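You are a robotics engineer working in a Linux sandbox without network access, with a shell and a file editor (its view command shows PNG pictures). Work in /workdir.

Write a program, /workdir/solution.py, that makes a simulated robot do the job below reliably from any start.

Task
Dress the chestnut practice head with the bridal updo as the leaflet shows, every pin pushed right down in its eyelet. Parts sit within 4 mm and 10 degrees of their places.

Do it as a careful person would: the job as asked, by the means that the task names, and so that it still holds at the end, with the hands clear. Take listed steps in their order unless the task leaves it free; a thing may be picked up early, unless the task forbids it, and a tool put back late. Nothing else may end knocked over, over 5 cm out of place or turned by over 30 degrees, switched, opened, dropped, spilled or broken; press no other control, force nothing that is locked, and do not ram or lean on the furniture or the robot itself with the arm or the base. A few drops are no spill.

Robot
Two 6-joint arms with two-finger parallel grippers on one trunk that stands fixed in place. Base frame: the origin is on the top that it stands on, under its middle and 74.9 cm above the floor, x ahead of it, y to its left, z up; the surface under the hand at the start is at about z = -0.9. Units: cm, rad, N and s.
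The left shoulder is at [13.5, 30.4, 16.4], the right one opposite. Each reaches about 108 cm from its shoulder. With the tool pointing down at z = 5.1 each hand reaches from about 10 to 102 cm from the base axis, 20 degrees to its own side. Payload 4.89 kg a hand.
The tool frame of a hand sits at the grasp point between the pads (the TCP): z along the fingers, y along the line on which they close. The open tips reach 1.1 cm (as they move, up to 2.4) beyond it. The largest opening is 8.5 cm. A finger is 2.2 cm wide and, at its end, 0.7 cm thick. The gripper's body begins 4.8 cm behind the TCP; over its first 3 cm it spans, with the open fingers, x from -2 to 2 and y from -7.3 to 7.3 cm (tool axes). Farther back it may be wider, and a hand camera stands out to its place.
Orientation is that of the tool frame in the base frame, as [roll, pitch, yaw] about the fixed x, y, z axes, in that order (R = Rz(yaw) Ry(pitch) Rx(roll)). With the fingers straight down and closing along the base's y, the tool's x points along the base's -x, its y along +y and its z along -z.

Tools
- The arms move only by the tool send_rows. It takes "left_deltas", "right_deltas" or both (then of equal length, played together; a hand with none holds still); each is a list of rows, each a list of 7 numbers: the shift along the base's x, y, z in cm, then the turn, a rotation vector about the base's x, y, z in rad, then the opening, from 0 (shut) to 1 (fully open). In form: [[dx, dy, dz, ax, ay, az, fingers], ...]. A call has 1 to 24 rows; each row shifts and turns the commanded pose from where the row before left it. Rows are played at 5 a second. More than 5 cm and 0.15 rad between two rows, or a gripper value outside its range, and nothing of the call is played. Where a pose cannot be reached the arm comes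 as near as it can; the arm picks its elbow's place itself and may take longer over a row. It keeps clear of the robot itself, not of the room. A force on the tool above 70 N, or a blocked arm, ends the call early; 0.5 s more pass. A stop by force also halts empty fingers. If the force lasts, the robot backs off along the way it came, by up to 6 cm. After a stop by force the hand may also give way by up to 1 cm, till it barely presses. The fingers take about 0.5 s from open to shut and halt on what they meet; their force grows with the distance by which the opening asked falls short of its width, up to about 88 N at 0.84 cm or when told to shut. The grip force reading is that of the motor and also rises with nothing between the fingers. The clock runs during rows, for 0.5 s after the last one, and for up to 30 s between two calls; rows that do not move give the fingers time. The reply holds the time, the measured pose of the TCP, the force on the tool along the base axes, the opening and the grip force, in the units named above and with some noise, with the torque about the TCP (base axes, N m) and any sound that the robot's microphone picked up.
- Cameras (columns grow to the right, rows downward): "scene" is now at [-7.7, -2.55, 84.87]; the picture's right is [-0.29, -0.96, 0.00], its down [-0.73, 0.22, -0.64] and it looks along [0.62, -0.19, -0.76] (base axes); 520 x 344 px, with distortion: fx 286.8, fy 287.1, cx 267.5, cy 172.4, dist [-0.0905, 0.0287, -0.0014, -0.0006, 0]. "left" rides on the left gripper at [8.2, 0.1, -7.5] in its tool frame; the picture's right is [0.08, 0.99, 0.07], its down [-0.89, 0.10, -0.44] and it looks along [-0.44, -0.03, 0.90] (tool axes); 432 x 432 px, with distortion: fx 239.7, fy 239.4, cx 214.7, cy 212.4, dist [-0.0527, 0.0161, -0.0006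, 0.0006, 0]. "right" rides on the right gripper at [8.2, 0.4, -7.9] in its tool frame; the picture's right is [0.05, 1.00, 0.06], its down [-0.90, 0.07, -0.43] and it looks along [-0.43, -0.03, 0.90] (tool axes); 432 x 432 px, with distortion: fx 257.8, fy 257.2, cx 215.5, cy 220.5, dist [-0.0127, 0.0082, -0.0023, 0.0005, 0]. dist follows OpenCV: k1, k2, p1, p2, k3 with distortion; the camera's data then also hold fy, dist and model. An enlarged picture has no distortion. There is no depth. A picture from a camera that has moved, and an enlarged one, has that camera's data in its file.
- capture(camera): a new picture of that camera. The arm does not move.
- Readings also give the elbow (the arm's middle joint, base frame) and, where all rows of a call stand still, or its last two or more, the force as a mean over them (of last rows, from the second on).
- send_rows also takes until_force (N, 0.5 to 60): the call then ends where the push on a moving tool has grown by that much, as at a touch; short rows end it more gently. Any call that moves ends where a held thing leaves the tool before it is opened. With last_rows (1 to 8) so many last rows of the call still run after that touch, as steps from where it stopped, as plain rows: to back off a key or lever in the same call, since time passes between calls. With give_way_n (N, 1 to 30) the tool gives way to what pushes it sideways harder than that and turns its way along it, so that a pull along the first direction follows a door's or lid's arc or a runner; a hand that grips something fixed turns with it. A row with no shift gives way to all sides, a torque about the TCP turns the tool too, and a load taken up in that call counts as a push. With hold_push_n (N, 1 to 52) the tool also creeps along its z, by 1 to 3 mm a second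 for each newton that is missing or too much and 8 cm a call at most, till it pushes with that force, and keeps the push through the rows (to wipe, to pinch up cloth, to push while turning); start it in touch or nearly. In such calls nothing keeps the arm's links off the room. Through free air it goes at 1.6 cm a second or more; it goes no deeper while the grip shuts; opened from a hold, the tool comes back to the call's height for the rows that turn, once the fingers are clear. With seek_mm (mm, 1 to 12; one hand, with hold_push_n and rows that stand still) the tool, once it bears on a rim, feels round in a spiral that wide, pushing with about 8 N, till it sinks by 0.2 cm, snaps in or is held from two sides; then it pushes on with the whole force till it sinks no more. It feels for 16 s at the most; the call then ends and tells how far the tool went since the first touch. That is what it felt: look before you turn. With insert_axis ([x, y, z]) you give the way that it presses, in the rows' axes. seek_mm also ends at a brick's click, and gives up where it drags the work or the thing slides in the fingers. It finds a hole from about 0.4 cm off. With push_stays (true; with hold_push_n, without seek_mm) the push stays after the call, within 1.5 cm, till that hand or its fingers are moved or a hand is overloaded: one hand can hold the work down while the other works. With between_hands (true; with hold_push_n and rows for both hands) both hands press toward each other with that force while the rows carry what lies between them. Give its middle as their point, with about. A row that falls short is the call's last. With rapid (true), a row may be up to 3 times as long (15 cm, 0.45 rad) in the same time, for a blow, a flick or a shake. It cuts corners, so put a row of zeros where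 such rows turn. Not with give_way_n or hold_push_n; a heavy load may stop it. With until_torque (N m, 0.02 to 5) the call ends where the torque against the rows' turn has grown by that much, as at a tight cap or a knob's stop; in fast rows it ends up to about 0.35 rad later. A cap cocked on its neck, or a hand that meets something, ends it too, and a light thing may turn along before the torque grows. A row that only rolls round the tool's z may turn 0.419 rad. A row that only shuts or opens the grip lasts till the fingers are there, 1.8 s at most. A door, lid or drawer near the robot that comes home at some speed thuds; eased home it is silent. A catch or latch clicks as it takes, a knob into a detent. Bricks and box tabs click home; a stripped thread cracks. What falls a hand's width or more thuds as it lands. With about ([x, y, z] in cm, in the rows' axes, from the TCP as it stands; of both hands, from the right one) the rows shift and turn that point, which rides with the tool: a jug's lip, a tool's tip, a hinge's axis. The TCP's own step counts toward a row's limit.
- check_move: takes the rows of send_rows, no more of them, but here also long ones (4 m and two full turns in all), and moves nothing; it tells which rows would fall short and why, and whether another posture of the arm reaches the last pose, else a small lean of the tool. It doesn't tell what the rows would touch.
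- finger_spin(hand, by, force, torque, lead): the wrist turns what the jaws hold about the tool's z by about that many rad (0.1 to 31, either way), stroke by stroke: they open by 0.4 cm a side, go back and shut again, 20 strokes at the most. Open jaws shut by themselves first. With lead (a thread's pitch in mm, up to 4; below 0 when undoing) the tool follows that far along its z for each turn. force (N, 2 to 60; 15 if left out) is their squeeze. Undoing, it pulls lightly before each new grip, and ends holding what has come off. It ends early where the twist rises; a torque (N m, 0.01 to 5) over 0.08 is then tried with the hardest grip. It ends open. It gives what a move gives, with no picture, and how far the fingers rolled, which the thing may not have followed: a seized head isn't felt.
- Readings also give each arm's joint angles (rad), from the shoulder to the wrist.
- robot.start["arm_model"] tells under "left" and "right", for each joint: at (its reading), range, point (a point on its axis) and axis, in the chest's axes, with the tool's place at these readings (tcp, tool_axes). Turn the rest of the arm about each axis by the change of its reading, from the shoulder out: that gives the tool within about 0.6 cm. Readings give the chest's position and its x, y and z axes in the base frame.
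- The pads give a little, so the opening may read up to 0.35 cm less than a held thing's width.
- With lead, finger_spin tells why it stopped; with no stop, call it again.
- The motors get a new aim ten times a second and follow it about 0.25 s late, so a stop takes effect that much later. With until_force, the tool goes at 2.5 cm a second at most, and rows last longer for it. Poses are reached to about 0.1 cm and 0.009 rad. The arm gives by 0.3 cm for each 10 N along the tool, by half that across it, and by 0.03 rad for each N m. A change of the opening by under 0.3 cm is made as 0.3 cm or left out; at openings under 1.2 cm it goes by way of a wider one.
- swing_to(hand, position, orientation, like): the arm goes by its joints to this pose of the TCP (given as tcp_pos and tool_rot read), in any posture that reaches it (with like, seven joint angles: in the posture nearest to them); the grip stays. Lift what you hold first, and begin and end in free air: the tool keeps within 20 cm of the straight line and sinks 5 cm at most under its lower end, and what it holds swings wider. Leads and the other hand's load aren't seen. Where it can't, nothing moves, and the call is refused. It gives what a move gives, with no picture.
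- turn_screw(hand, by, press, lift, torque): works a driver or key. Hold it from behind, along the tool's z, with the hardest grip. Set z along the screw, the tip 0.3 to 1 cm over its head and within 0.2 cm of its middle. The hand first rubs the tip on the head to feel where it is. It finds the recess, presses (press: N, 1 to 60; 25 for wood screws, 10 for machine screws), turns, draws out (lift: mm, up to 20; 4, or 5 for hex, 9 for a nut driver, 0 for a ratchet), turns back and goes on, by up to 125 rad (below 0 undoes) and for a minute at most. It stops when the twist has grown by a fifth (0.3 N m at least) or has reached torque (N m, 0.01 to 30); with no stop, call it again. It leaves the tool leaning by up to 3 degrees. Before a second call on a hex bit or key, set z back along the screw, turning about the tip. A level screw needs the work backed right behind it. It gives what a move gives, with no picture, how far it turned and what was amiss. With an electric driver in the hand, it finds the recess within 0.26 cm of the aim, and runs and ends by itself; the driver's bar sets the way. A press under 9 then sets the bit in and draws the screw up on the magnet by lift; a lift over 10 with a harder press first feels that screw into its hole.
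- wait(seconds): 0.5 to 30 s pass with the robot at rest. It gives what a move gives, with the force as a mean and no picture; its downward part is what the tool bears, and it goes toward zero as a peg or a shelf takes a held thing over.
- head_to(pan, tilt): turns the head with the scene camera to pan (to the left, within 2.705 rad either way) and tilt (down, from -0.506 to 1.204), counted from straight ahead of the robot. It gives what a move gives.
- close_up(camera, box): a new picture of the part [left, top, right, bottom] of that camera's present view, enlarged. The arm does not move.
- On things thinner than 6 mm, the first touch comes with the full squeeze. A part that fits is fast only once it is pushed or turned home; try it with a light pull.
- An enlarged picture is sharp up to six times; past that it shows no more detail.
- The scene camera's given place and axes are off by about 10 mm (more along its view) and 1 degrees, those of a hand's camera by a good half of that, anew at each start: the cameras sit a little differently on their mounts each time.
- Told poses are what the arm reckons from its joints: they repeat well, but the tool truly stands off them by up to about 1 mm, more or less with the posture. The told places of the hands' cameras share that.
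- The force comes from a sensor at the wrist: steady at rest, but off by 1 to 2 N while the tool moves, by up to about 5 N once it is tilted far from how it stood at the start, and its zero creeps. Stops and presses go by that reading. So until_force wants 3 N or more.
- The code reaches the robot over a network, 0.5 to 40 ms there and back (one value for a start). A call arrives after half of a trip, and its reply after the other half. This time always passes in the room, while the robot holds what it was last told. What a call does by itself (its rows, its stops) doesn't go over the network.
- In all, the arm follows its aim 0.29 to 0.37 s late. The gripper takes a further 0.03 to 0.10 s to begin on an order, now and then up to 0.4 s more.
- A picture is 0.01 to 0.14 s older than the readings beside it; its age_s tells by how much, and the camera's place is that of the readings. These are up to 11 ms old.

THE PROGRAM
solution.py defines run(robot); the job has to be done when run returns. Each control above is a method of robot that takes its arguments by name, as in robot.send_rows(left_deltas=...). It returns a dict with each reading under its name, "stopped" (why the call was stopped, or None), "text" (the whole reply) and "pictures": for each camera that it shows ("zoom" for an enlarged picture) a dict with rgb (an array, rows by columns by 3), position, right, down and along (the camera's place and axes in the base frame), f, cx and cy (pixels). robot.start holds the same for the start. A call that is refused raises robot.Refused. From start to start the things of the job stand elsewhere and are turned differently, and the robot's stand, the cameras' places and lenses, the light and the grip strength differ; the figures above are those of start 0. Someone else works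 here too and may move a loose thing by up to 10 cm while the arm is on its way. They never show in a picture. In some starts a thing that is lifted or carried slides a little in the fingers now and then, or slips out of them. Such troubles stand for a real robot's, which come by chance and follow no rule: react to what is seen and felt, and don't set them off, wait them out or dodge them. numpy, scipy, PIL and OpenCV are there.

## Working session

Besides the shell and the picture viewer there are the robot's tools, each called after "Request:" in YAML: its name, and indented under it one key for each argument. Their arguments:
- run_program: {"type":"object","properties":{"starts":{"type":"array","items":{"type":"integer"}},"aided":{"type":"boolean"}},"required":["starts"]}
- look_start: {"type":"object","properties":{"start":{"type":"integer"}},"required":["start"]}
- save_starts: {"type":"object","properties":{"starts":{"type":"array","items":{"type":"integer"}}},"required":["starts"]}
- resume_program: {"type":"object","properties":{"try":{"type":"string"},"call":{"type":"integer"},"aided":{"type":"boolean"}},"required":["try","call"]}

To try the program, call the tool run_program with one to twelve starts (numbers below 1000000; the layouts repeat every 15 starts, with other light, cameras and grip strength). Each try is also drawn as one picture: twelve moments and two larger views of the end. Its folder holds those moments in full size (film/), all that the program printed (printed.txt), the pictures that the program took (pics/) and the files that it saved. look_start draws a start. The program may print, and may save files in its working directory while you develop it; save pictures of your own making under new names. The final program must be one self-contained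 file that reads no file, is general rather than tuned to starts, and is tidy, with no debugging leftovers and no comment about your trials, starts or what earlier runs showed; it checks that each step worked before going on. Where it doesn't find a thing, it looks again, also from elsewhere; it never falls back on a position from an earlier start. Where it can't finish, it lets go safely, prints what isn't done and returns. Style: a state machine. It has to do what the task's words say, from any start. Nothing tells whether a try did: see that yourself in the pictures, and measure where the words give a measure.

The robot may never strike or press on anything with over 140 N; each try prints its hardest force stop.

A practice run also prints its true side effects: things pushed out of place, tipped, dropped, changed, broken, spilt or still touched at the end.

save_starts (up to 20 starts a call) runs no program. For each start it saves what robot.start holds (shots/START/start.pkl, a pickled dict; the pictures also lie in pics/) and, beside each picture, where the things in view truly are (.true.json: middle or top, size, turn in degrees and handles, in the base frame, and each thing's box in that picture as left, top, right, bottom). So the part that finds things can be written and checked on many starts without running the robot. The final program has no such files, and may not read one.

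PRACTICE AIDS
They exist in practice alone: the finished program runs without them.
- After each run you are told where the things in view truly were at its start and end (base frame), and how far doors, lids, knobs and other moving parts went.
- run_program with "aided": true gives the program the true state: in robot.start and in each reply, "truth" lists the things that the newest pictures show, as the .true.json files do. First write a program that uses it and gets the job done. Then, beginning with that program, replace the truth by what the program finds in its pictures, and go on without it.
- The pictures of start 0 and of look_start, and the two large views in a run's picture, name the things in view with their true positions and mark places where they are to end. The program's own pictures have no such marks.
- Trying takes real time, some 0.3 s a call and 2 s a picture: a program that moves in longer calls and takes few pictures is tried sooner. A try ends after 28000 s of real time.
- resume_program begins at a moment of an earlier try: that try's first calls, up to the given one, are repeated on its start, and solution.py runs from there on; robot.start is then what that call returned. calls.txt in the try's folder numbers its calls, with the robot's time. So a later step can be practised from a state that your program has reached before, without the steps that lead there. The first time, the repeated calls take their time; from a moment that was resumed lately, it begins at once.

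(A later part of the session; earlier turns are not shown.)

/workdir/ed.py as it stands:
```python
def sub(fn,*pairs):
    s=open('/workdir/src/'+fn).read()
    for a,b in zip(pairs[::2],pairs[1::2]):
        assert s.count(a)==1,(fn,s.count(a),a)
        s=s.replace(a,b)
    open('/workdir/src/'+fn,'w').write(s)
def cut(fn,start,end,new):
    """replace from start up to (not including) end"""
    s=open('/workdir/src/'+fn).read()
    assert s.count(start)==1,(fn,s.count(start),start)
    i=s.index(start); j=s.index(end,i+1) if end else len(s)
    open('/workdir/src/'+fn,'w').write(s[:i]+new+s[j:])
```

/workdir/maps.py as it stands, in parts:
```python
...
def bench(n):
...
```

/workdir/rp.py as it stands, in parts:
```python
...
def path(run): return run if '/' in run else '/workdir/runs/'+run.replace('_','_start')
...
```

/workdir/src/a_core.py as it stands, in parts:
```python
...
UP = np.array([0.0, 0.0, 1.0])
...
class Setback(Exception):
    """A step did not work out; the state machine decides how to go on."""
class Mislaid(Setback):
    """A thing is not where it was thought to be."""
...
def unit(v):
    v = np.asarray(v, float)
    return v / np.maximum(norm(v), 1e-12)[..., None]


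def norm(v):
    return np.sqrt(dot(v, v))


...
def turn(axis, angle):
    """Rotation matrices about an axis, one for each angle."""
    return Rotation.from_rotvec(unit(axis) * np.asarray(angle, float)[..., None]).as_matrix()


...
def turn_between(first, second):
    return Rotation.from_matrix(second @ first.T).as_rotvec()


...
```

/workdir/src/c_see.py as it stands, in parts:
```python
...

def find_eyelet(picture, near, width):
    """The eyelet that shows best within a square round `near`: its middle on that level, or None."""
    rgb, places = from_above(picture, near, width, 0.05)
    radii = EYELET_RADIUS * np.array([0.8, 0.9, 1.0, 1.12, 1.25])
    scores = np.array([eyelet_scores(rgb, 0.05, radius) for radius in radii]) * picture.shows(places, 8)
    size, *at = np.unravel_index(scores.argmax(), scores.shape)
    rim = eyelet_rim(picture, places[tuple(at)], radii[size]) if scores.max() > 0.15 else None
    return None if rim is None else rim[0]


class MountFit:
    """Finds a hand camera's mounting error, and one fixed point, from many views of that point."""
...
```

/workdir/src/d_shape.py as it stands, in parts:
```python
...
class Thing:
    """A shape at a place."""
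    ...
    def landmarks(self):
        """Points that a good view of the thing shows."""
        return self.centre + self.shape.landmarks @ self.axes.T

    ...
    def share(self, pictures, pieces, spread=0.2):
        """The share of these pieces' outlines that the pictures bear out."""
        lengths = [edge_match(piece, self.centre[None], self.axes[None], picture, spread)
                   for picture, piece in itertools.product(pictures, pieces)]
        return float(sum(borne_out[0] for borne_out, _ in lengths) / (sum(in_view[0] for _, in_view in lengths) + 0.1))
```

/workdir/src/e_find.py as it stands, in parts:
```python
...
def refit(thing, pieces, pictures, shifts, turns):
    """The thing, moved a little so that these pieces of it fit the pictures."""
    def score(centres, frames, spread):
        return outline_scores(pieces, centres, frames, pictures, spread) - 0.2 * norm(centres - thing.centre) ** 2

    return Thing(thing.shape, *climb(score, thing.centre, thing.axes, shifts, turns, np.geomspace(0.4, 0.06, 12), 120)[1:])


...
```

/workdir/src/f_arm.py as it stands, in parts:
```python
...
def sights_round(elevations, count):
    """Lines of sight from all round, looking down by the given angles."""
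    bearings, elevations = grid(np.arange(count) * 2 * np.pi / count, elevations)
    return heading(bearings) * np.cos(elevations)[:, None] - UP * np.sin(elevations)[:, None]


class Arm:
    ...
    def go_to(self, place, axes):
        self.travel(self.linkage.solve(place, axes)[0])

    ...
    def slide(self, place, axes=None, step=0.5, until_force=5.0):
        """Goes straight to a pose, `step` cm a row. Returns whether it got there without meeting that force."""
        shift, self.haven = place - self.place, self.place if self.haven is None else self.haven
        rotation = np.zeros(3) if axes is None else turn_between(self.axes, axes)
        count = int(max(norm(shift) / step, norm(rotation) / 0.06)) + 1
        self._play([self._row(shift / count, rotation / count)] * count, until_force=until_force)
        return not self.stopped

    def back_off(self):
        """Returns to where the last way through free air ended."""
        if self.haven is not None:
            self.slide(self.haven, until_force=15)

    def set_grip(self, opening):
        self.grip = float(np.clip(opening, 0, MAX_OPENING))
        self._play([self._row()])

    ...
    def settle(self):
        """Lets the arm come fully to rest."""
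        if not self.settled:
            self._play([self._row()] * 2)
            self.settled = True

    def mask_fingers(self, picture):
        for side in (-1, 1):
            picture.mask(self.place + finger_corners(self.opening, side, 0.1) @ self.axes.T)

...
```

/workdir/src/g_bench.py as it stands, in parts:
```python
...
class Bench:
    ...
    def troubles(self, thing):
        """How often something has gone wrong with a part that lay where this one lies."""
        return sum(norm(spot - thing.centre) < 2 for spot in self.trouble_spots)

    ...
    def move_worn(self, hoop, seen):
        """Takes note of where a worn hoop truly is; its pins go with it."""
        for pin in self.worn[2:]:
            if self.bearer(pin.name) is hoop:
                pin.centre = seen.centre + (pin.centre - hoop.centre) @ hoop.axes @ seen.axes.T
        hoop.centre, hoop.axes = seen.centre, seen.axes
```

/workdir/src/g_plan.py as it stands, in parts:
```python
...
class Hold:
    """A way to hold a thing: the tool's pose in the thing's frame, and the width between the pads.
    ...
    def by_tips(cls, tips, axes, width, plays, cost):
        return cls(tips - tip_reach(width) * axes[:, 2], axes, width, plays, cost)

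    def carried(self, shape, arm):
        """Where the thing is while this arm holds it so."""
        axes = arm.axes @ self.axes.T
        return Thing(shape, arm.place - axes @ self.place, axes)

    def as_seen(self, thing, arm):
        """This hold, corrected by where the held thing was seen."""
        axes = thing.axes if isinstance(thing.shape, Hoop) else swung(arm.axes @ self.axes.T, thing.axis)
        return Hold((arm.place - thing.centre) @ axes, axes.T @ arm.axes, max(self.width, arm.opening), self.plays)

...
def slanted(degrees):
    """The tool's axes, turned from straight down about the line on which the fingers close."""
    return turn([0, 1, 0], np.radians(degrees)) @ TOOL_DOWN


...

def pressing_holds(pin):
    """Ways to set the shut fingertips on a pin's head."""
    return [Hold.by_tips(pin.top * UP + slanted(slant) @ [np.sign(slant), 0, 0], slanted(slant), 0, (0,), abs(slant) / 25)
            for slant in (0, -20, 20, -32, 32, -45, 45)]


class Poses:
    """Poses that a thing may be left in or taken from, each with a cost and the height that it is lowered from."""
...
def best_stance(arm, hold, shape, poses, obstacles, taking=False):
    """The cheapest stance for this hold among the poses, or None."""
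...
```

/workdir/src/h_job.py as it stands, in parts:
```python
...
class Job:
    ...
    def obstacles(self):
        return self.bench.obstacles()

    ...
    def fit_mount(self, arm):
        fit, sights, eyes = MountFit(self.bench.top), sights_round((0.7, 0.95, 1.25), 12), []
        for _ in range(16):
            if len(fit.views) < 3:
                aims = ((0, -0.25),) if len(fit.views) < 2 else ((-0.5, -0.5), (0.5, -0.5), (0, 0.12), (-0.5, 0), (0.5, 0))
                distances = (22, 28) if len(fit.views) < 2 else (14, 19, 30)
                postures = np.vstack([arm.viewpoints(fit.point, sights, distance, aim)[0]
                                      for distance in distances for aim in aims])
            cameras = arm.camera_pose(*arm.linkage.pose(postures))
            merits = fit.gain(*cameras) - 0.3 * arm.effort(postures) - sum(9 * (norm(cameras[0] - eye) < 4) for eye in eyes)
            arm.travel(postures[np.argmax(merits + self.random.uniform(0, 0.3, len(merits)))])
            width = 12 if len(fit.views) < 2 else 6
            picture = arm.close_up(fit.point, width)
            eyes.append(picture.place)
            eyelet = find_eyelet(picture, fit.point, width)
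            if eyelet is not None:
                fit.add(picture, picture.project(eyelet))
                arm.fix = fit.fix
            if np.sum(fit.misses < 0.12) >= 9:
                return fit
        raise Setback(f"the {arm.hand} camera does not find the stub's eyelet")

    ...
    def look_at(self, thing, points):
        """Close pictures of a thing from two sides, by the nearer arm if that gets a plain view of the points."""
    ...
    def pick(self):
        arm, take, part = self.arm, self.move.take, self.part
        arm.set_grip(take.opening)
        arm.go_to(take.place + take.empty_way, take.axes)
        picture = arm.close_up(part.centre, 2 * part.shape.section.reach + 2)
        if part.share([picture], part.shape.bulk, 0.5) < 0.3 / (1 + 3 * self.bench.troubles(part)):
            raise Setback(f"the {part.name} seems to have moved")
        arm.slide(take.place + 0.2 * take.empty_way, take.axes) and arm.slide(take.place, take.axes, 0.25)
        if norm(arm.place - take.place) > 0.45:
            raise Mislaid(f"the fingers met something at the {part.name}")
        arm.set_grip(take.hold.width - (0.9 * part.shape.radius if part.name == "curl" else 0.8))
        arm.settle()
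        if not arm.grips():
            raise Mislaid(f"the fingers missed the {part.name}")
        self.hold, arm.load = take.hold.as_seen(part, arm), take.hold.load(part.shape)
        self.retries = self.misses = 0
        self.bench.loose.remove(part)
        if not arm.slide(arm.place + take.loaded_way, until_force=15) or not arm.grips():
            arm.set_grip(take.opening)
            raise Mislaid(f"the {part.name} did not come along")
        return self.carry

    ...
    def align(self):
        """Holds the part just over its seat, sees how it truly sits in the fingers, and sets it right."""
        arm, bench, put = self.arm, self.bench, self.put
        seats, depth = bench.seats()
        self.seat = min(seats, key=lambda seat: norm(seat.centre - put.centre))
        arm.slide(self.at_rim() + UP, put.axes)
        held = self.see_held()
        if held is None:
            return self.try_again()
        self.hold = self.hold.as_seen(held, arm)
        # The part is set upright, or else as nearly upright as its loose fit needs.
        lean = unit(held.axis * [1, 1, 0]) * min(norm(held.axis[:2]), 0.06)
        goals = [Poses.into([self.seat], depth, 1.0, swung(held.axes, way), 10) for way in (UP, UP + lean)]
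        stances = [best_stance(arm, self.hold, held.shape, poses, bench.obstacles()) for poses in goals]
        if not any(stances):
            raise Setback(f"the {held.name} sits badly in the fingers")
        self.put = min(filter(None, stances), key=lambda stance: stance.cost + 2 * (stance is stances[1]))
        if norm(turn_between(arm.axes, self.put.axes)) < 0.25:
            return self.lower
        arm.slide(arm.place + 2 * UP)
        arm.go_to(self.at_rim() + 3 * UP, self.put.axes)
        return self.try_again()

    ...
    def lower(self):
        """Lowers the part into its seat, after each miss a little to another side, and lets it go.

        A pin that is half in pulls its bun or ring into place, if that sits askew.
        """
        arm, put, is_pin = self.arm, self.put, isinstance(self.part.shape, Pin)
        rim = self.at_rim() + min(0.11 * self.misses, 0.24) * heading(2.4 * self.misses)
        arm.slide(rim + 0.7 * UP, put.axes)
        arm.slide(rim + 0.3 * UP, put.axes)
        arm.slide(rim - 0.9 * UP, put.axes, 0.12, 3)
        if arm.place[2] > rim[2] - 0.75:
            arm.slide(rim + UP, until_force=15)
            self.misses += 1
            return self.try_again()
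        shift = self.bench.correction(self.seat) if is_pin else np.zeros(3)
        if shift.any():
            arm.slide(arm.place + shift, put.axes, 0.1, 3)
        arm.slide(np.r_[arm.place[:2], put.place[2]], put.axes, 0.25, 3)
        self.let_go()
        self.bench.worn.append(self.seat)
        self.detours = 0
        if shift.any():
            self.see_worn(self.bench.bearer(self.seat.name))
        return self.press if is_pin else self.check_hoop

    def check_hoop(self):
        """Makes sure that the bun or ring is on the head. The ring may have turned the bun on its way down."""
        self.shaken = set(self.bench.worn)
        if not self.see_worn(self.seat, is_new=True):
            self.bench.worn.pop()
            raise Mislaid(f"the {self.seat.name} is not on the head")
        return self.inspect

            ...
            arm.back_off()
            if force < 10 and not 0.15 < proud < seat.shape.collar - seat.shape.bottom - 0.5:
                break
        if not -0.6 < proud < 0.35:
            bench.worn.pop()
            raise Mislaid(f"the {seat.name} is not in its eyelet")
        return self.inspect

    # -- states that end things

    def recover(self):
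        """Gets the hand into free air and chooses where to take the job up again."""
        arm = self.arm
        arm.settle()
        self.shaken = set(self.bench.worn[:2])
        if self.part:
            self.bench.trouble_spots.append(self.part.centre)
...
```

```bash
cd /workdir && cat src/d_shape.py
```

```text
# ---------------------------------------------------------------- shapes of the things

class Piece:
    """A convex piece of one material: the hull of discs (x, y, z, radius) that lie square to the thing's z."""

    def __init__(self, material, discs, marks, thickness=None):
        self.material, self.discs, self.marks, self.weight = material, np.array(discs, float), marks, 1.0
        self.thickness = thickness or self.discs[:, 3].max() or np.inf
        half = (-0.03, 0.03, 0.5, 1.0, 1.57, 2.14, 2.64) if self.discs[:, 3].any() else np.arange(15) * np.pi / 15
        self.angles = np.r_[half, np.pi + np.array(half)]

    def outline(self, centres, frames, picture):
        """For each pose: evenly spaced pixels of the outline, their outward normals, and its length in pixels."""
        spots = (centres - picture.place)[:, None] + self.discs[:, :3] @ frames.transpose(0, 2, 1)
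        sight, axis = unit(spots.mean(1)), frames[:, None, :, 2]
        side = unit(np.cross(axis[:, 0], sight))
        ways = (np.cos(self.angles)[:, None] * side[:, None]
                + np.sin(self.angles)[:, None] * np.cross(sight, side)[:, None])
        spokes = ways - dot(ways, axis)[..., None] * axis
        extents = ways @ spots.transpose(0, 2, 1) + norm(spokes)[..., None] * self.discs[:, 3]
        outermost = (extents / dot(spots, sight[:, None])[:, None]).argmax(-1)
        each = np.arange(len(centres))[:, None]
        corners = picture.project(picture.place + spots[each, outermost] + self.discs[outermost, 3:] * unit(spokes))

        edges = np.roll(corners, -1, 1) - corners
        ends = np.cumsum(norm(edges), 1)
        marks = ends[:, -1:] * (np.arange(self.marks) + 0.5) / self.marks
        edge = (ends[:, None] < marks[..., None]).sum(-1)
        along = unit(edges[each, edge])
        pixels = (corners + edges)[each, edge] - along * (ends[each, edge] - marks)[..., None]
        return pixels, along[..., ::-1] * [1, -1], ends[:, -1]


class Shape:
    """A thing turned about its z. Profiles are (height, radius) from the bottom up."""

    def __init__(self, name, profiles, scale, bore=0.0):
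        self.name, self.scale = name, scale
        profiles = [(material, scale * np.array(profile, float)) for material, profile in profiles]
        self.pieces = [Piece(material, np.c_[np.zeros((len(profile), 2)), profile], 20) for material, profile in profiles]
        corners = np.vstack([profile for _, profile in profiles])
        self.bottom, self.top, self.radius = corners[0, 0], corners[-1, 0], corners[:, 1].max()
        self.profile, corners = corners, np.maximum(corners, [-np.inf, 0.25])
        inner = corners[::-1] * [1, -1] + [0, self.radius + scale * bore if bore else 0]
        self.section, self.landmarks = Section(np.vstack([corners, inner])), np.zeros((1, 3))

    def lowest(self, axes):
        """How far the thing reaches below its origin when its z points these ways."""
        rise = axes[..., 2:]
        return (self.profile[:, 1] * np.sqrt(np.maximum(1 - rise ** 2, 0)) - self.profile[:, 0] * rise).max(-1)

    def obstacles(self, centre, axes):
        return [Turned(self.section, centre, axes[:, 2])]


class Pin(Shape):
    """Its origin is the middle of its head; `collar` is the height of the face that rests on the eyelet."""

    def __init__(self, name, length, collar, head, scale):
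        shaft = ("brass", [(-length, 0.03), (0.3 - length, 0.135), (-collar, 0.135)])
        super().__init__(name, [shaft] + head, scale)
        self.collar, self.material, self.bulk = -collar * scale, head[-1][0], self.pieces[-1:]
        self.landmarks = np.outer((self.top, 0, 0, self.bottom + 1), UP)
        self.balls = np.array([(0, 0, 0, 1.15 * self.radius)]
                              + [(0, 0, z, 0.5) for z in np.linspace(self.bottom + 0.3, -1, 4)])


class Hoop(Shape):
    """The bun or the plait ring: a round wall of hair with a circle of eyelets on top."""

    def __init__(self, name, profile, bore, count, circle, proud, scale):
        super().__init__(name, [("hair", profile)], scale, bore)
        self.bore, self.pitch = bore * scale, 2 * np.pi / count
        self.eyelets = circle * scale * heading(np.arange(count) * self.pitch) + self.top * UP
        self.pieces[0].marks, self.pieces[0].weight = 40, 0.25
        self.pieces[0].angles = np.arange(36) * np.pi / 18
        self.pieces += [Piece("brass", [(*(eyelet - drop * UP), EYELET_RADIUS * scale) for drop in (0, proud)], 12, 0.14)
                        for eyelet in self.eyelets]
        self.bulk, self.landmarks = self.pieces[:1], self.eyelets
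        wall = (self.radius - self.bore) / 2
        self.balls = np.c_[(self.bore + wall) * heading(np.arange(12) * np.pi / 6), np.full(12, wall + 0.4)]


class Block:
    """A wooden pin holder."""

    def __init__(self, size):
        self.name, self.size = "holder", size
        self.pieces = [Piece("wood", np.c_[Box(np.zeros(3), np.eye(3), size).corners(), np.zeros(8)], 48)]

    def obstacles(self, centre, axes):
        return [Box(centre, axes, self.size)]


class Easel:
    """The leaflet: a board that leans back over its foot plate, with two struts behind it."""

    def __init__(self, width):
        self.name, self.width = "leaflet", width
        self.pieces = [Piece("card", [(x * width, y * width, z * width, 0) for y in (-0.5, 0.5)
                                      for x, z in ((0.23, 0), (-0.23, 0), (-0.124, 0.632))], 80)]

    def obstacles(self, centre, axes):
        boxes = (((0.053, 0, 0.316), -0.51, (0.015, 1, 0.724)), ((0, 0, 0), 0, (0.46, 1, 0.02)),
                 ((-0.1, 0, 0.2), 0, (0.24, 0.62, 0.4)))
        return [Box(centre + axes @ at * self.width, axes @ turn([0, 1, 0], lean), np.array(size) * self.width)
                for at, lean, size in boxes]


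def kit(scale):
    """The shapes of the head and of the updo's parts at this size."""
    ball = [(-0.73 * np.cos(a), 0.73 * np.sin(a)) for a in np.linspace(0.2, 2.95, 7)]
    shapes = [
        Shape("head", [("hair", [(-23.05, 6.55), (-22.4, 6.55), (-22.2, 4.7), (-19, 4.4), (-16.6, 6.6), (-14, 8.0),
                                 (-10.5, 8.5), (-7, 8.1), (-5, 7.2), (-3.7, 6.0), (-2.8, 4.5), (-2.4, 1.3),
                                 (-0.4, 1.2), (0, 0.5)])], scale),
        Hoop("bun", [(-1.68, 3.5), (-1.2, 4.2), (-0.6, 4.47), (0, 4.5), (0.6, 4.45), (1.2, 4.1), (1.62, 3.3)],
             1.35, 5, 3.07, 0.03, scale),
        Hoop("ring", [(-1.1, 6.4), (-0.6, 7.05), (0, 7.25), (0.6, 7.0), (1.0, 6.5)], 5.0, 8, 6.09, 0.2, scale),
        Pin("pearl", 2.87, 1.02, [("brass", [(-1.02, 0.54), (-0.82, 0.54)]), ("pearl", ball)], scale),
        Pin("blossom", 2.7, 0.85, [("brass", [(-0.85, 0.54), (-0.68, 0.54)]),
                                   ("blossom", [(-0.55, 0.5), (-0.3, 0.78), (0, 0.93), (0.3, 1.0), (0.45, 0.6)])], scale),
        Pin("curl", 3.42, 0.8, [("hair", [(-0.8, 1.29), (0.8, 1.29)])], scale),
        Pin("rose", 5.1, 3.2, [("stem", [(-3.2, 0.54), (-2.8, 0.54)]), ("stem", [(-2.6, 0.39), (-1.2, 0.42)]),
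                               ("rose", [(-0.75, 0.85), (-0.35, 1.3), (0.1, 1.48), (0.35, 1.3), (0.7, 0.6)])], scale)]
    return {shape.name: shape for shape in shapes}


# ---------------------------------------------------------------- fitting a shape to pictures

def edge_match(piece, centres, frames, picture, spread):
    """For each pose: how much of the piece's outline the picture bears out, and how much of it is in view (cm).

    A slender piece has to show on both its sides, or any edge behind it would do.
    """
    pixels, normals, length = piece.outline(centres, frames, picture)
    density = picture.pixels_per_cm(centres.mean(0))
    image = picture.material(piece.material)
    inside = sample(image, pixels - normals * min(max(spread * density, 1.0), piece.thickness * density))
    outside = sample(image, pixels + normals * max(spread * density, 1.2))
    step = dot(inside[..., 1:] - outside[..., 1:], inside[..., 1:] - outside[..., 1:])
    trust, clear_step = (1.0, 0.01) if piece.material == "pearl" else (0.8, 0.05)
    match = inside[..., 0] - np.minimum(inside[..., 0], outside[..., 0]) * (1 - trust * step / (step + clear_step))
    in_view, match = np.isfinite(match).mean(1), np.nan_to_num(match)
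    lopsided = norm((match[..., None] * normals).mean(1)) if 0 < piece.discs[:, 3].max() < 0.2 else 0
    return (match.mean(1) - 0.8 * lopsided) * length / density, in_view * length / density


def outline_scores(pieces, centres, frames, pictures, spread, doubt=0.0):
    """For each pose, the length of outline that the pictures bear out to within `spread`, less `doubt` of it all."""
    scores = np.zeros(len(centres))
    for picture, piece in itertools.product(pictures, pieces):
        borne_out, in_view = edge_match(piece, centres, frames, picture, spread)
        scores += piece.weight * (borne_out - doubt * in_view)
    return scores / max(len(pictures), 1)


def climb(score, centre, axes, shifts, turns, spreads, count=100):
    """Improves a pose by the cross-entropy method, with one round for each of the narrowing `spreads`."""
    random = np.random.default_rng(0)
    mean, covariance = np.zeros(6), np.diag(np.r_[np.ones(3) * shifts, np.ones(3) * turns] ** 2)
    best = mean
    for spread in spreads:
        tries = np.vstack([mean, best, random.multivariate_normal(mean, covariance, count)])
        scores = score(centre + tries[:, :3], Rotation.from_rotvec(tries[:, 3:]).as_matrix() @ axes, spread)
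        elite = tries[np.argsort(-scores)[:count // 8]]
        covariance = 0.25 * covariance + 0.75 * (elite - mean).T @ (elite - mean) / len(elite)
        mean, best = elite.mean(0), elite[0]
    return scores.max(), centre + mean[:3], Rotation.from_rotvec(mean[3:]).as_matrix() @ axes


def frames_along(axes):
    """Some frame for each z axis."""
    first = unit(np.cross(axes, [0.6, 0.64, 0.48]))
    return np.stack([first, np.cross(axes, first), axes], -1)


def all_ways(count):
    """Unit vectors spread evenly over the sphere."""
    z = np.linspace(1, -1, count)
    return heading(2.39996 * np.arange(count)) * np.sqrt(1 - z * z)[:, None] + z[:, None] * UP


class Thing:
    """A shape at a place."""

    def __init__(self, shape, centre, axes=np.eye(3)):
        self.shape, self.name, self.centre, self.axes = shape, shape.name, np.asarray(centre, float), axes

    @property
    def axis(self):
        return self.axes[:, 2]

    def obstacles(self):
        return self.shape.obstacles(self.centre, self.axes)

    def bulk(self):
        """A pin's head as an obstacle to the view of its shaft; nothing for other things."""
        discs = self.shape.bulk[0].discs
        ends = self.centre + discs[[0, -1], 2:3] * self.axis
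        return [Cylinder(*ends, self.shape.radius, 0.3)] if isinstance(self.shape, Pin) else []

    def landmarks(self):
        """Points that a good view of the thing shows."""
        return self.centre + self.shape.landmarks @ self.axes.T

    def surface(self):
        """Points that span the thing."""
        discs = np.vstack([piece.discs for piece in self.shape.pieces])
        if not discs[:, 3].any():
            discs = np.vstack([np.linspace(a, b, 9) for a, b in itertools.combinations(discs, 2)])
        rims = discs[:, None, :3] + discs[:, None, 3:] * heading(np.arange(16) * np.pi / 8)
        return self.centre + rims.reshape(-1, 3) @ self.axes.T

    def share(self, pictures, pieces, spread=0.2):
        """The share of these pieces' outlines that the pictures bear out."""
        lengths = [edge_match(piece, self.centre[None], self.axes[None], picture, spread)
                   for picture, piece in itertools.product(pictures, pieces)]
        return float(sum(borne_out[0] for borne_out, _ in lengths) / (sum(in_view[0] for _, in_view in lengths) + 0.1))
```

```bash
cd /workdir && cat > /tmp/e1.py <<'EOF'
import sys; sys.path.insert(0,'/workdir')
from ed import *
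sub('h_job.py',
'''        self.hold = self.hold.as_seen(held, arm)
        # The part''','''        self.hold = self.hold.as_seen(held, arm)
        held = self.hold.carried(held.shape, arm)
        # The part''',
'''        arm.slide(rim + 0.7 * UP, put.axes)
        arm.slide(rim + 0.3 * UP, put.axes)
        arm.slide(rim - 0.9 * UP, put.axes, 0.12, 3)
        if arm.place[2] > rim[2] - 0.75:
            arm.slide(rim + UP, until_force=15)
            self.misses += 1
''','''        arm.slide(rim + 0.7 * UP, put.axes)
        if not self.feel_in(rim):
            self.misses += 1
''',
'''        if part.share([picture], part.shape.bulk, 0.5) < 0.3 / (1 + 3 * self.bench.troubles(part)):
''','''        borne_out = max(part.share([picture], part.shape.bulk, 0.5), 0.75 * part.share([picture], part.shape.pieces[:1]))
        if borne_out < 0.3 / (1 + 3 * self.bench.troubles(part)):
''',
'''        fit, sights, eyes = MountFit(self.bench.top), sights_round((0.7, 0.95, 1.25), 12), []
''','''        fit, sights, eyes = MountFit(self.bench.top), sights_round((0.7, 0.95, 1.25), 12), []
        arm.fix = fit.fix
''',
'''            width = 12 if len(fit.views) < 2 else 6
''','''            width, least_score = ((20, 0.33), (14, 0.33), (6, 0.2))[min(len(fit.views), 2)]
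''',
'''find_eyelet(picture, fit.point, width)''','''find_eyelet(picture, fit.point, width, least_score)''',
)
sub('c_see.py','def find_eyelet(picture, near, width):','def find_eyelet(picture, near, width, least_score):','scores.max() > 0.15','scores.max() > least_score')
cut('h_job.py','    def check_hoop(self):','    # -- states that end things','''    def feel_in(self, rim):
        """Lowers the part past its seat's rim, whose slope pushes a near miss toward the hole. Returns whether it is in."""
        arm, axes = self.arm, self.put.axes
        for _ in range(4):
            arm.slide(rim + 0.3 * UP, axes)
            arm.slide(rim - 0.9 * UP, axes, 0.12, 3)
            if arm.place[2] < rim[2] - 0.75:
                return True
            arm.slide(arm.place - 0.12 * UP, until_force=8)
            pressed = arm.steady_force()
            arm.slide(rim + UP, until_force=15)
            push = pressed - arm.steady_force()
            if norm(push[:2]) < max(1.0, 0.4 * push[2]):
                break
            rim = rim + 0.15 * unit(push * [1, 1, 0])
        return False

    def check_hoop(self):
        """Makes sure that the bun or ring lies level on the head; where that is in doubt, it is patted down."""
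        hoop, self.shaken = self.seat, set(self.bench.worn)
        if not self.see_worn(hoop, 0.55):
            for spot in hoop.landmarks()[::2]:
                stance = self.reach_over(hoop, spot, 5.0)
                self.arm.slide(stance.place - 0.5 * UP, stance.axes, 0.3, 6)
                self.arm.back_off()
            if not self.see_worn(hoop):
                self.bench.worn.pop()
                raise Mislaid(f"the {hoop.name} is not on the head")
        return self.inspect

    def see_worn(self, hoop, least_share=0.3):
        """Finds how the bun or ring sits on the head by its free eyelets. Returns whether they were seen."""
        vacant = self.bench.vacant(hoop.landmarks())
        eyelets = list(itertools.compress(hoop.shape.pieces[1:], vacant))
        views = self.look_at(hoop, hoop.landmarks()[vacant])
        guesses = [Thing(hoop.shape, hoop.centre, turn(UP, spin) @ hoop.axes)
                   for spin in np.linspace(-0.3, 0.3, 5) * hoop.shape.pitch]
        seen = max((refit(guess, eyelets, views, [0.3, 0.3, 0], [0, 0, 0.05]) for guess in guesses),
                   key=lambda fit: fit.share(views, eyelets) - 0.3 * norm(fit.centre - hoop.centre))
        if seen.share(views, eyelets) < least_share:
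            return False
        self.bench.move_worn(hoop, seen)
        self.shaken.discard(hoop)
        return True

    def press(self):
        """Pushes the pin right down with the shut fingertips; where they stop tells whether it is home."""
        pin = self.seat
        stance = self.reach_over(pin, pin.centre + pin.shape.top * UP, 2.5)
        for force in (6, 25, 6):
            self.arm.slide(stance.place - (0.5 + 0.04 * force) * UP, stance.axes, 0.2, force)
            proud = self.arm.place[2] - stance.place[2]
            self.arm.back_off()
            if force < 10 and not 0.15 < proud < pin.shape.collar - pin.shape.bottom - 0.5:
                break
        if not -0.6 < proud < 0.35:
            self.bench.worn.pop()
            raise Mislaid(f"the {pin.name} is not in its eyelet")
        return self.inspect

    def reach_over(self, thing, spot, height):
        """Brings the shut fingertips of the handier arm over a spot on a worn thing. Returns their stance at the spot."""
        poses, choices = Poses(spot, turn(UP, np.arange(24) * np.pi / 12), 0, height), []
        for arm, hold in itertools.product(self.arms, pressing_holds()):
            stance = best_stance(arm, hold, thing.shape, poses, self.bench.obstacles(thing))
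            if stance:
                detour = norm(turn_between(arm.axes, stance.axes)) if arm is self.arm else 4
                choices.append((hold.cost + stance.cost + detour, arm, stance))
        if not choices:
            raise Setback(f"there is no way to press the {thing.name}")
        _, self.arm, stance = min(choices, key=lambda choice: choice[0])
        self.arm.set_grip(0)
        self.arm.go_to(stance.place + stance.loaded_way, stance.axes)
        return stance

''')
sub('g_plan.py','''def pressing_holds(pin):
    """Ways to set the shut fingertips on a pin's head."""
    return [Hold.by_tips(pin.top * UP + slanted(slant) @''','''def pressing_holds():
    """Ways to set the shut fingertips on a spot."""
    return [Hold.by_tips(slanted(slant) @''')
sub('f_arm.py','''    def mask_fingers(self, picture):''','''    def steady_force(self):
        self.settle()
        return self.force

    def mask_fingers(self, picture):''')
EOF
python /tmp/e1.py; grep -n "find_eyelet" src/[a-h]*.py; cat t25.py | head -40; cat t24.py | head -40
```

```text
src/c_see.py:158:def find_eyelet(picture, near, width, least_score):
src/h_job.py:86:            eyelet = find_eyelet(picture, fit.point, width, least_score)
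from rp import *
import rp,sys
loose()
es=ns['eyelet_scores']; fe=ns['find_eyelet']; M=[]; O=[]
ns['eyelet_scores']=lambda *a:(M.append(es(*a)),M[-1])[1]
def g(p,near,w):
    M.clear(); r=fe(p,near,w); _,pl=from_above(p,near,w,.05); sc=(np.array(M)*p.shows(pl,8)).max()
    O.append('%.2f%s'%(sc,'-' if r is None else '' if norm(p.project(r)-p.project(top))/p.pixels_per_cm(top)<1.6 else 'FALSE')); return r
ns['find_eyelet']=g
D=pickle.load(open('tmp/scenes.pkl','rb'))
for run,k in (('040_39',1),('040_39',4),('040_39',7),('040_38',1),('040_40',1),('040_33',1),('036_25',1),('036_29',1),('040_42',1)):
    top=D[run[4:]][1]; j=job(run,k); O.clear()
    try: j.calibrate()
    except Exception as e: print(e)
    print(run,' '.join(O)); rp._L.clear()
from rp import *
import rp,glob
for d in sorted(glob.glob('runs/040_start*')):
    run=d[5:].replace('start',''); S=states(path(run))
    for k in sorted(S):
        if S[k][0]!='check_hoop': continue
        j,_,_=load_state(S[k+1][2],None); b=j.bench; h=j.seat; q=b.hoop_seat(h.name); ey=h.shape.pieces[1:]; V=j.views
        def sh(f): return '%s %.1f sh %.2f'%(f.centre-q.centre,np.degrees(turn_between(q.axes,f.axes))[2],f.share(V,ey))
        o=[sh(h)]; P=[v.place for v in V]
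        for v in V: register(v,b.top,b.scale)
        o+=[sh(refit(q,ey,V,[.3,.3,.3],[0,0,.05])),sh(refit(Thing(q.shape,q.centre+.08*UP,q.axes),ey,V,[.3,.3,0],[0,0,.05]))]
        print(run,h.name,' | '.join(o),'reg',np.array([norm(v.place-p) for v,p in zip(V,P)]),'el',np.array([np.arcsin(unit(v.place-b.top)[2]) for v in V]))
```

```bash
cd /workdir && cat rp.py; python ts.py 040 | cut -c1-200 | head -150
```

```text
"""offline replay of a logged try"""
import sys,os,glob,pickle,numpy as np,cv2
from logs import load
from mont import mont
ns={'__name__':'solx'}
for f in sorted(glob.glob('/workdir/'+os.environ.get('SRC','src')+'/[a-h]_*.py'))+['/workdir/src/dbg.py','/workdir/src/dbg2.py']: exec(compile(open(f).read(),f,'exec'),ns)
globals().update({k:v for k,v in ns.items() if not k.startswith('__') and k!='run'})
np.set_printoptions(precision=2,suppress=True,linewidth=200)
_L={}
def log(run):
    if run not in _L: _L[run]=load(path(run),False)
    return _L[run]
def path(run): return run if '/' in run else '/workdir/runs/'+run.replace('_','_start')
class Fake:
    class Refused(Exception): pass
    def __init__(s,run,n): s.L=log(run); s.n=n; s.start=s.L[0]['rep']
    def __getattr__(s,name):
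        def call(**kw):
            # skip or repeat moves so that pictures stay in step
            if name=='close_up':
                while s.L[s.n]['name']!=name: s.n+=1
            elif s.L[s.n]['name']=='close_up':
                k=s.n
                while s.L[k]['name']=='close_up': k-=1
                return s.L[k]['rep']
            l=s.L[s.n]; s.n+=1; r=dict(l['rep'])
            r['pictures']={c:dict(p,rgb=cv2.imdecode(np.frombuffer(p['rgb'],np.uint8),1)[:,:,::-1].copy()) for c,p in r['pictures'].items()}
            return r
        return call
def job(run,k):
    name,n,b=states(path(run))[k]
    j,name,_=load_state(b,Fake(run,n)); j.next=getattr(j,name); return j
def draw(p,things,size=432,gamma=0.8):
    im=cv2.resize((255*(p.rgb[:,:,::-1]/255)**gamma).astype(np.uint8),(size,size),interpolation=cv2.INTER_CUBIC); k=size/p.size[0]
    for t,col in zip(things,[(0,255,0),(255,0,255),(255,255,0),(0,0,255)]*20):
        for t in (t if isinstance(t,list) else [t]):
            if p.depth(t.centre)<3: continue
            for piece in t.shape.pieces:
                for x in piece.outline(t.centre[None],t.axes[None],p)[0][0]:
                    if np.all(np.abs(x)<5000): cv2.circle(im,tuple(int(v) for v in (x+.5)*k),1,col,-1)
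    return im
def overlay(pictures,things,cols=4,size=380,labels=None):
    mont([draw(p,things,size) for p in pictures],min(cols,len(pictures)),'/workdir/tmp/a.png',(size,size),labels or ['']*len(pictures))
def rerun(run,k,spy=None):
    """replays state k; returns the job and the results of the spied function"""
    j=job(run,k); R=[]
    if spy:
        f=ns[spy]
        def g(*a,**kw): r=f(*a,**kw); R.append((r,a)); return r
        ns[spy]=g
    try: j.result=j.next().__name__
    except Setback as e: j.result=str(e)
    finally:
        if spy: ns[spy]=f
    return j,R
def topmap(b,marks=(),k=5,extra=()):
    im=np.full((85*k,140*k,3),255,np.uint8); px=lambda p:np.stack([(70-p[...,1])*k,(112-p[...,0])*k],-1).astype(np.int32)
    col=dict(head=(60,60,130),leaflet=(200,200,200),holder=(120,190,230),bun=(50,80,160),ring=(140,170,210),pearl=(200,120,0),blossom=(220,0,220),curl=(0,0,0),rose=(0,0,255))
    for t in b.things():
        for pc in t.shape.pieces[:1] if not isinstance(t.shape,Pin) else t.shape.pieces:
            d=pc.discs; s=t.centre+(d[:,None,:3]+d[:,None,3:]*heading(np.arange(16)*np.pi/8)).reshape(-1,3)@t.axes.T
            cv2.fillConvexPoly(im,cv2.convexHull(px(s)),col[t.name])
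        if t.name=='holder': cv2.putText(im,'%.0f'%t.shape.size[2],tuple(px(t.centre).tolist()),0,.4,(0,90,0))
    for m in marks: cv2.circle(im,tuple(px(np.array(m)).tolist()),3*k,(0,200,0),2)
    for c,r in extra: cv2.circle(im,tuple(px(c).tolist()),int(r*k),(255,100,0),1)
    for y in (-42,42): cv2.line(im,tuple(px(np.array([27,y])).tolist()),tuple(px(np.array([32,y])).tolist()),(0,0,0),3)
    return im
def loose():
    """replay without moves: every picture is simply the next logged one"""
    Arm.travel=lambda s,*a,**k:None; Arm.settle=lambda s:None; Arm.set_grip=lambda s,o:None
    if not hasattr(Arm,'_enl'): Arm._enl=Arm.enlarge
    def enlarge(s,box):
        R=s.robot; n=R.n
        while R.L[n]['name']!='close_up': n+=1
        k=n
        while R.L[k]['name']=='close_up': k-=1
        for a in (s,s.partner): a._read(R.L[k]['rep'])
        return Arm._enl(s if R.L[n]['kw']['camera']==s.hand else s.partner,box)
    Arm.enlarge=enlarge
040_start33 presses 14 proud -0.43..0.14 laydowns 7 maxcpu 24.0
  HOOP bun True off [-0.03 -0.14 0.17] turn [-2.4 -0.49 -1.32] worst 0.32 vacant 5 share 0.71
  HOOP ring True off [0.08 0.18 0.24] turn [ 1.55 -2.26 -0.27] worst 0.53 vacant 8 share 0.78
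  [75] n=580 align: the blossom does not go in. | blossom [80.71 21.53 3.72] [0. 0. 1.]
  HOOP ring True off [0.15 0.22 0.24] turn [ 1.55 -2.26 -0.27] worst 0.55 vacant 2 share 0.60
  [80] n=597 inspect: the blossom is not where it was. | blossom [67.17 16.16 2.54] [0. 0. 1.]
  HOOP ring True off [0.09 0.21 0.24] turn [ 1.55 -2.26 -0.04] worst 0.54 vacant 2 share 0.60
  [105] n=823 align: the blossom does not go in. | blossom [80.51 26.01 3.7 ] [0. 0. 1.]
  HOOP ring True off [0.07 0.24 0.24] turn [ 1.55 -2.26 -0.01] worst 0.55 vacant 1 share 0.69
  HOOP bun True off [ 0. -0.19 0.17] turn [-2.4 -0.5 -0.47] worst 0.32 vacant 5 share 0.59
  [119] n=897 pick: the curl seems to have moved. | curl [ 86.66 -22.71 0.56] [ 0. 0. -1.]
  HOOP bun True off [-0.07 -0.22 0.17] turn [-2.4 -0.48 -1.54] worst 0.38 vacant 5 share 0.70
  [123] n=913 pick: the curl seems to have moved. | curl [ 78.24 -23.56 0.58] [ 0. 0. -1.]
  HOOP bun True off [-0.03 -0.23 0.17] turn [-2.4 -0.51 -0.21] worst 0.33 vacant 5 share 0.58
040_start34 presses 14 proud -0.2..0.0 laydowns 5 maxcpu 24.9
  HOOP bun True off [-0.07 -0.14 0.13] turn [-0.1 0.31 -0.6 ] worst 0.22 vacant 5 share 0.82
  [18] n=209 lower again ring
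  [20] n=225 lower again ring
  [22] n=241 lower again ring
  [24] n=257 lower again ring
  HOOP ring True off [-0.03 -0.01 0.1 ] turn [ 0.03 0.18 -0.98] worst 0.17 vacant 8 share 0.80
  HOOP bun True off [-0.06 -0.09 0.13] turn [-0.1 0.31 -0.72] worst 0.19 vacant 5 share 0.74
  [102] n=701 carry: the right arm was stopped: stopped in row 22 (right hand): the held thing left the tool; . | curl [ 79.73 -30.15 0.43] [ 0. 0. -1.]
  HOOP bun True off [ 0.16 -0.11 0.13] turn [-0.11 0.3 3.99] worst 0.44 vacant 4 share 0.77
  HOOP bun True off [ 0.03 -0.12 0.13] turn [-0.11 0.31 1.85] worst 0.26 vacant 2 share 0.74
040_start37 presses 14 proud -0.19..0.07 laydowns 3 maxcpu 22.7
  HOOP bun True off [-0. 0.11 0.1 ] turn [ 0.39 -0.17 -0.8 ] worst 0.17 vacant 5 share 0.87
  HOOP ring True off [ 0.03 -0.13 0.17] turn [-0.1 -0.36 -0.24] worst 0.26 vacant 8 share 0.85
  [88] n=634 lower again blossom
  [91] n=670 lower again blossom
  [92] n=674 align: the blossom does not go in. | blossom [78.79 36.13 3.86] [0. 0. 1.]
  HOOP ring True off [-0.01 -0.13 0.17] turn [-0.1 -0.36 -0.41] worst 0.27 vacant 1 share 0.69
  HOOP bun True off [-0.09 0. 0.1 ] turn [ 0.39 -0.16 3.04] worst 0.27 vacant 5 share 0.76
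040_start38 presses 14 proud -0.42..0.23 laydowns 3 maxcpu 23.6
  HOOP bun True off [ 0.01 -0.07 -0.02] turn [-0.31 0.49 -0.36] worst 0.10 vacant 5 share 0.77
  HOOP ring True off [ 0.23 -0.23 0.13] turn [ 1.83 -1.14 -0.55] worst 0.55 vacant 8 share 0.83
  HOOP ring True off [ 0.2 -0.07 0.13] turn [ 1.83 -1.15 -0.84] worst 0.48 vacant 7 share 0.82
  HOOP ring True off [0.21 0. 0.13] turn [ 1.83 -1.14 -0.47] worst 0.44 vacant 6 share 0.84
  [64] n=508 align: the blossom does not go in. | blossom [64.67 51.77 0.31] [-0.11 -0.92 0.37]
  HOOP ring True off [0.18 0.07 0.13] turn [ 1.83 -1.14 -0.31] worst 0.42 vacant 4 share 0.77
  [79] n=613 lower again blossom
  HOOP bun True off [-0.16 0.06 -0.02] turn [-0.31 0.49 -0.67] worst 0.20 vacant 5 share 0.88
040_start39 presses 14 proud -0.07..0.18 laydowns 1 maxcpu 19.6
  [1] n=5 calibrate: the left camera does not find the stub's eyelet. | 
  [4] n=60 calibrate: the left camera does not find the stub's eyelet. | 
  HOOP bun True off [-0.03 0.08 0.05] turn [-0.09 -1.55 -1.16] worst 0.18 vacant 5 share 0.61
  HOOP ring True off [-0. 0.02 -0.01] turn [-0.12 0.27 1.37] worst 0.18 vacant 8 share 0.67
  HOOP bun True off [0.06 0.19 0.05] turn [-0.02 -1.55 3.9 ] worst 0.41 vacant 5 share 0.81
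  HOOP bun True off [ 0.26 -0.1 0.05] turn [-0.05 -1.55 1.44] worst 0.32 vacant 3 share 0.70
  HOOP bun True off [ 0.14 -0.15 0.05] turn [-0.08 -1.55 -0.61] worst 0.24 vacant 1 share 0.80
040_start40 presses 14 proud -0.26..0.1 laydowns 5 maxcpu 24.1
  HOOP bun True off [-0.13 0.04 0.05] turn [ 0.04 -0.21 1.19] worst 0.21 vacant 5 share 0.84
  HOOP ring True off [ 0.07 -0.1 0.18] turn [ 0.83 -0.51 0.19] worst 0.30 vacant 8 share 0.85
  HOOP bun True off [-0.1 0.08 0.05] turn [ 0.05 -0.2 5.08] worst 0.39 vacant 5 share 0.67
  HOOP bun True off [-0.08 0.04 0.05] turn [ 0.05 -0.21 3.73] worst 0.28 vacant 4 share 0.67
  [99] n=714 pick: the left arm finds no free way. | curl [45.41 14.78 0.81] [ 0. 0. -1.]
  HOOP bun True off [-0.04 0.13 0.05] turn [ 0.05 -0.21 4. ] worst 0.35 vacant 4 share 0.66
  HOOP bun True off [0.04 0.04 0.05] turn [ 0.04 -0.21 -0.9 ] worst 0.10 vacant 3 share 0.62
  [152] n=1033 lower again rose
  [154] n=1046 lower again rose
  [156] n=1059 lower again rose
  [158] n=1072 lower again rose
  [158] n=1072 lower: the rose does not go in. | rose [ 77.09 -15.63 0.79] [-0.49 0.84 0.23]
040_start41 presses 14 proud -0.15..0.04 laydowns 3 maxcpu 22.1
  HOOP bun True off [-0.14 -0.04 0.18] turn [-0.6 0.28 0.52] worst 0.25 vacant 5 share 0.75
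  HOOP ring True off [-0.12 -0.07 0.07] turn [-0.61 -0.08 0.71] worst 0.21 vacant 8 share 0.78
  HOOP bun True off [-0.14 0.01 0.18] turn [-0.6 0.28 0.74] worst 0.24 vacant 5 share 0.79
  [130] n=919 carry: the right arm was stopped: stopped in row 8 (right hand): the held thing left the tool; . | curl [81.86 -2.54 1.16] [-0.06 0.25 -0.97]
  HOOP bun True off [-0.1 -0.1 0.18] turn [-0.6 0.28 1. ] worst 0.26 vacant 2 share 0.71
  [136] n=995 carry: the right arm was stopped: stopped in row 6 (right hand): the held thing left the tool; . | curl [82.14 -7.86 0.77] [ 0.01 -0.02 -1. ]
  HOOP bun True off [-0.11 -0.1 0.18] turn [-0.6 0.28 0.9 ] worst 0.26 vacant 2 share 0.67
040_start42 presses 14 proud -0.25..0.11 laydowns 6 maxcpu 23.8
  HOOP bun True off [-0.15 -0.1 0.07] turn [-0.37 -0.53 -0.47] worst 0.24 vacant 5 share 0.82
  HOOP ring True off [0.06 0.17 0.13] turn [ 1.21 -0.63 -1.06] worst 0.34 vacant 8 share 0.85
  HOOP ring True off [0.08 0.13 0.13] turn [ 1.22 -0.62 -0.02] worst 0.30 vacant 7 share 0.83
  [72] n=557 align: the blossom does not go in. | blossom [82.87 13.15 4.31] [0. 0. 1.]
  HOOP ring True off [0.06 0.08 0.13] turn [ 1.22 -0.62 -0.31] worst 0.28 vacant 3 share 0.75
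  [98] n=720 align: the right arm finds no free way. | blossom [82.16 17.93 4.26] [0. 0. 1.]
  HOOP ring True off [0.02 0.1 0.13] turn [ 1.22 -0.63 -0.52] worst 0.28 vacant 1 share 0.67
  [107] n=753 align: the blossom sits badly in the fingers. | blossom [66.51 18.17 0.85] [1. 0.01 0.03]
  HOOP ring True off [-0.03 0.11 0.13] turn [ 1.23 -0.61 0.95] worst 0.33 vacant 1 share 0.81
  HOOP bun True off [-0.1 -0.21 0.07] turn [-0.37 -0.53 0.51] worst 0.26 vacant 5 share 0.75
  [135] n=899 carry: the right arm was stopped: stopped in row 5 (right hand): the held thing left the tool; . | curl [ 64.45 -20.57 1.19] [ 0.53 -0.85 -0.02]
  HOOP bun True off [-0.08 -0.23 0.07] turn [-0.37 -0.53 -0.13] worst 0.26 vacant 4 share 0.84
  HOOP bun True off [ 0.01 -0.13 0.07] turn [-0.37 -0.53 0.09] worst 0.15 vacant 3 share 0.86
```

```bash
cd /workdir && grep -n "def feel_in\|def reach_over\|def steady_force\|least_score\|borne_out <" src/[a-h]_*.py && grep -n "self.views\|self.proud" src/h_job.py && grep -n "below = " src/g_bench.py && python t24.py 2>&1 | cut -c1-190
```

```text
src/c_see.py:158:def find_eyelet(picture, near, width, least_score):
src/c_see.py:164:    rim = eyelet_rim(picture, places[tuple(at)], radii[size]) if scores.max() > least_score else None
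src/f_arm.py:248:    def steady_force(self):
src/h_job.py:83:            width, least_score = ((20, 0.33), (14, 0.33), (6, 0.2))[min(len(fit.views), 2)]
src/h_job.py:86:            eyelet = find_eyelet(picture, fit.point, width, least_score)
src/h_job.py:208:        if borne_out < 0.3 / (1 + 3 * self.bench.troubles(part)):
src/h_job.py:341:    def feel_in(self, rim):
src/h_job.py:401:    def reach_over(self, thing, spot, height):
19:        self.hair, self.views, self.shaken = {}, [], set()
169:        self.views = self.look_at(part, part.landmarks())
170:        seen = bench.locate(part, self.views)
171:        bulk, shaft = seen.share(self.views, part.shape.bulk, 0.4), is_pin * seen.share(self.views, part.shape.pieces[:1])
310:        self.views = partial + plain
312:            held, telling = refit(expected, shape.pieces[1:], self.views, 0.3, 0.05), shape.pieces[1:]
314:            for picture in self.views:
316:            held, telling = fit_held_pin(expected, self.views, arm.axes[:, 1]), shape.pieces[:-1]
119:        below = {"bun": 0.7, "ring": 2.2}[name] * self.scale
040_33 bun [-0.03 -0.14  0.17] -1.3 sh 0.71 | [-0.07 -0.14  0.09] -1.0 sh 0.67 | [-0.06 -0.14  0.08] -0.9 sh 0.68 reg [0.1  0.11] el [1.16 0.91]
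040_33 ring [0.08 0.18 0.24] -0.3 sh 0.77 | [0.09 0.19 0.26] -0.3 sh 0.79 | [0.1  0.19 0.08] -0.2 sh 0.74 reg [0. 0.] el [1.39 1.13]
040_34 bun [-0.07 -0.14  0.13] -0.6 sh 0.82 | [-0.13 -0.14  0.02] -0.9 sh 0.74 | [-0.14 -0.12  0.08] -0.3 sh 0.72 reg [0.17 0.05] el [1.16 0.92]
040_34 ring [-0.03 -0.01  0.1 ] -1.0 sh 0.80 | [-0.04 -0.02  0.12] -1.0 sh 0.80 | [-0.05 -0.    0.08] -1.0 sh 0.80 reg [0. 0.] el [1.13 0.87]
040_37 bun [-0.    0.11  0.1 ] -0.8 sh 0.87 | [0.   0.1  0.03] -0.7 sh 0.85 | [0.01 0.07 0.08] -0.8 sh 0.85 reg [0.01 0.07] el [1.4  0.67]
040_37 ring [ 0.03 -0.13  0.17] -0.2 sh 0.85 | [ 0.01 -0.13  0.15] -0.4 sh 0.84 | [ 0.02 -0.12  0.08] -0.2 sh 0.81 reg [0. 0.] el [1.14 1.13]
040_38 bun [ 0.01 -0.07 -0.02] -0.4 sh 0.76 | [ 0.04 -0.02  0.07] -0.3 sh 0.77 | [ 0.04 -0.02  0.08] -0.3 sh 0.76 reg [0.1  0.03] el [0.68 0.93]
040_38 ring [ 0.23 -0.23  0.13] -0.6 sh 0.83 | [ 0.22 -0.28  0.04] -1.0 sh 0.80 | [ 0.25 -0.25  0.08] -0.6 sh 0.80 reg [0. 0.] el [1.13 1.13]
040_39 bun [-0.03  0.08  0.05] -1.2 sh 0.61 | [ 0.    0.06 -0.12] -0.7 sh 0.71 | [-0.12  0.05  0.08] -0.5 sh 0.60 reg [0.16 0.1 ] el [1.16 0.92]
040_39 ring [-0.    0.02 -0.01] 1.4 sh 0.66 | [0.03 0.05 0.09] 1.1 sh 0.66 | [-0.01  0.04  0.08] 1.4 sh 0.68 reg [0. 0.] el [1.13 1.13]
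040_40 bun [-0.13  0.04  0.05] 1.2 sh 0.84 | [-0.13  0.08  0.1 ] 1.5 sh 0.82 | [-0.15  0.06  0.08] 1.4 sh 0.77 reg [0.06 0.01] el [1.41 0.67]
040_40 ring [ 0.07 -0.1   0.18] 0.2 sh 0.85 | [ 0.05 -0.12  0.14] -0.1 sh 0.83 | [ 0.05 -0.13  0.08] -0.0 sh 0.82 reg [0. 0.] el [1.13 1.39]
040_41 bun [-0.14 -0.04  0.18] 0.5 sh 0.76 | [-0.18  0.04  0.06] 0.4 sh 0.75 | [-0.17  0.05  0.08] 0.5 sh 0.75 reg [0.02 0.1 ] el [1.16 0.92]
040_41 ring [-0.12 -0.07  0.07] 0.7 sh 0.78 | [-0.12 -0.07  0.06] 0.6 sh 0.76 | [-0.15 -0.07  0.08] 0.5 sh 0.79 reg [0. 0.] el [1.13 1.13]
040_42 bun [-0.15 -0.1   0.07] -0.5 sh 0.82 | [-0.15 -0.02 -0.04] -0.2 sh 0.82 | [-0.15 -0.1   0.08] -0.2 sh 0.80 reg [0.01 0.06] el [1.16 0.68]
040_42 ring [0.06 0.17 0.13] -1.1 sh 0.85 | [0.06 0.16 0.02] -1.1 sh 0.82 | [0.06 0.18 0.08] -1.3 sh 0.84 reg [0. 0.] el [1.13 1.13]
```

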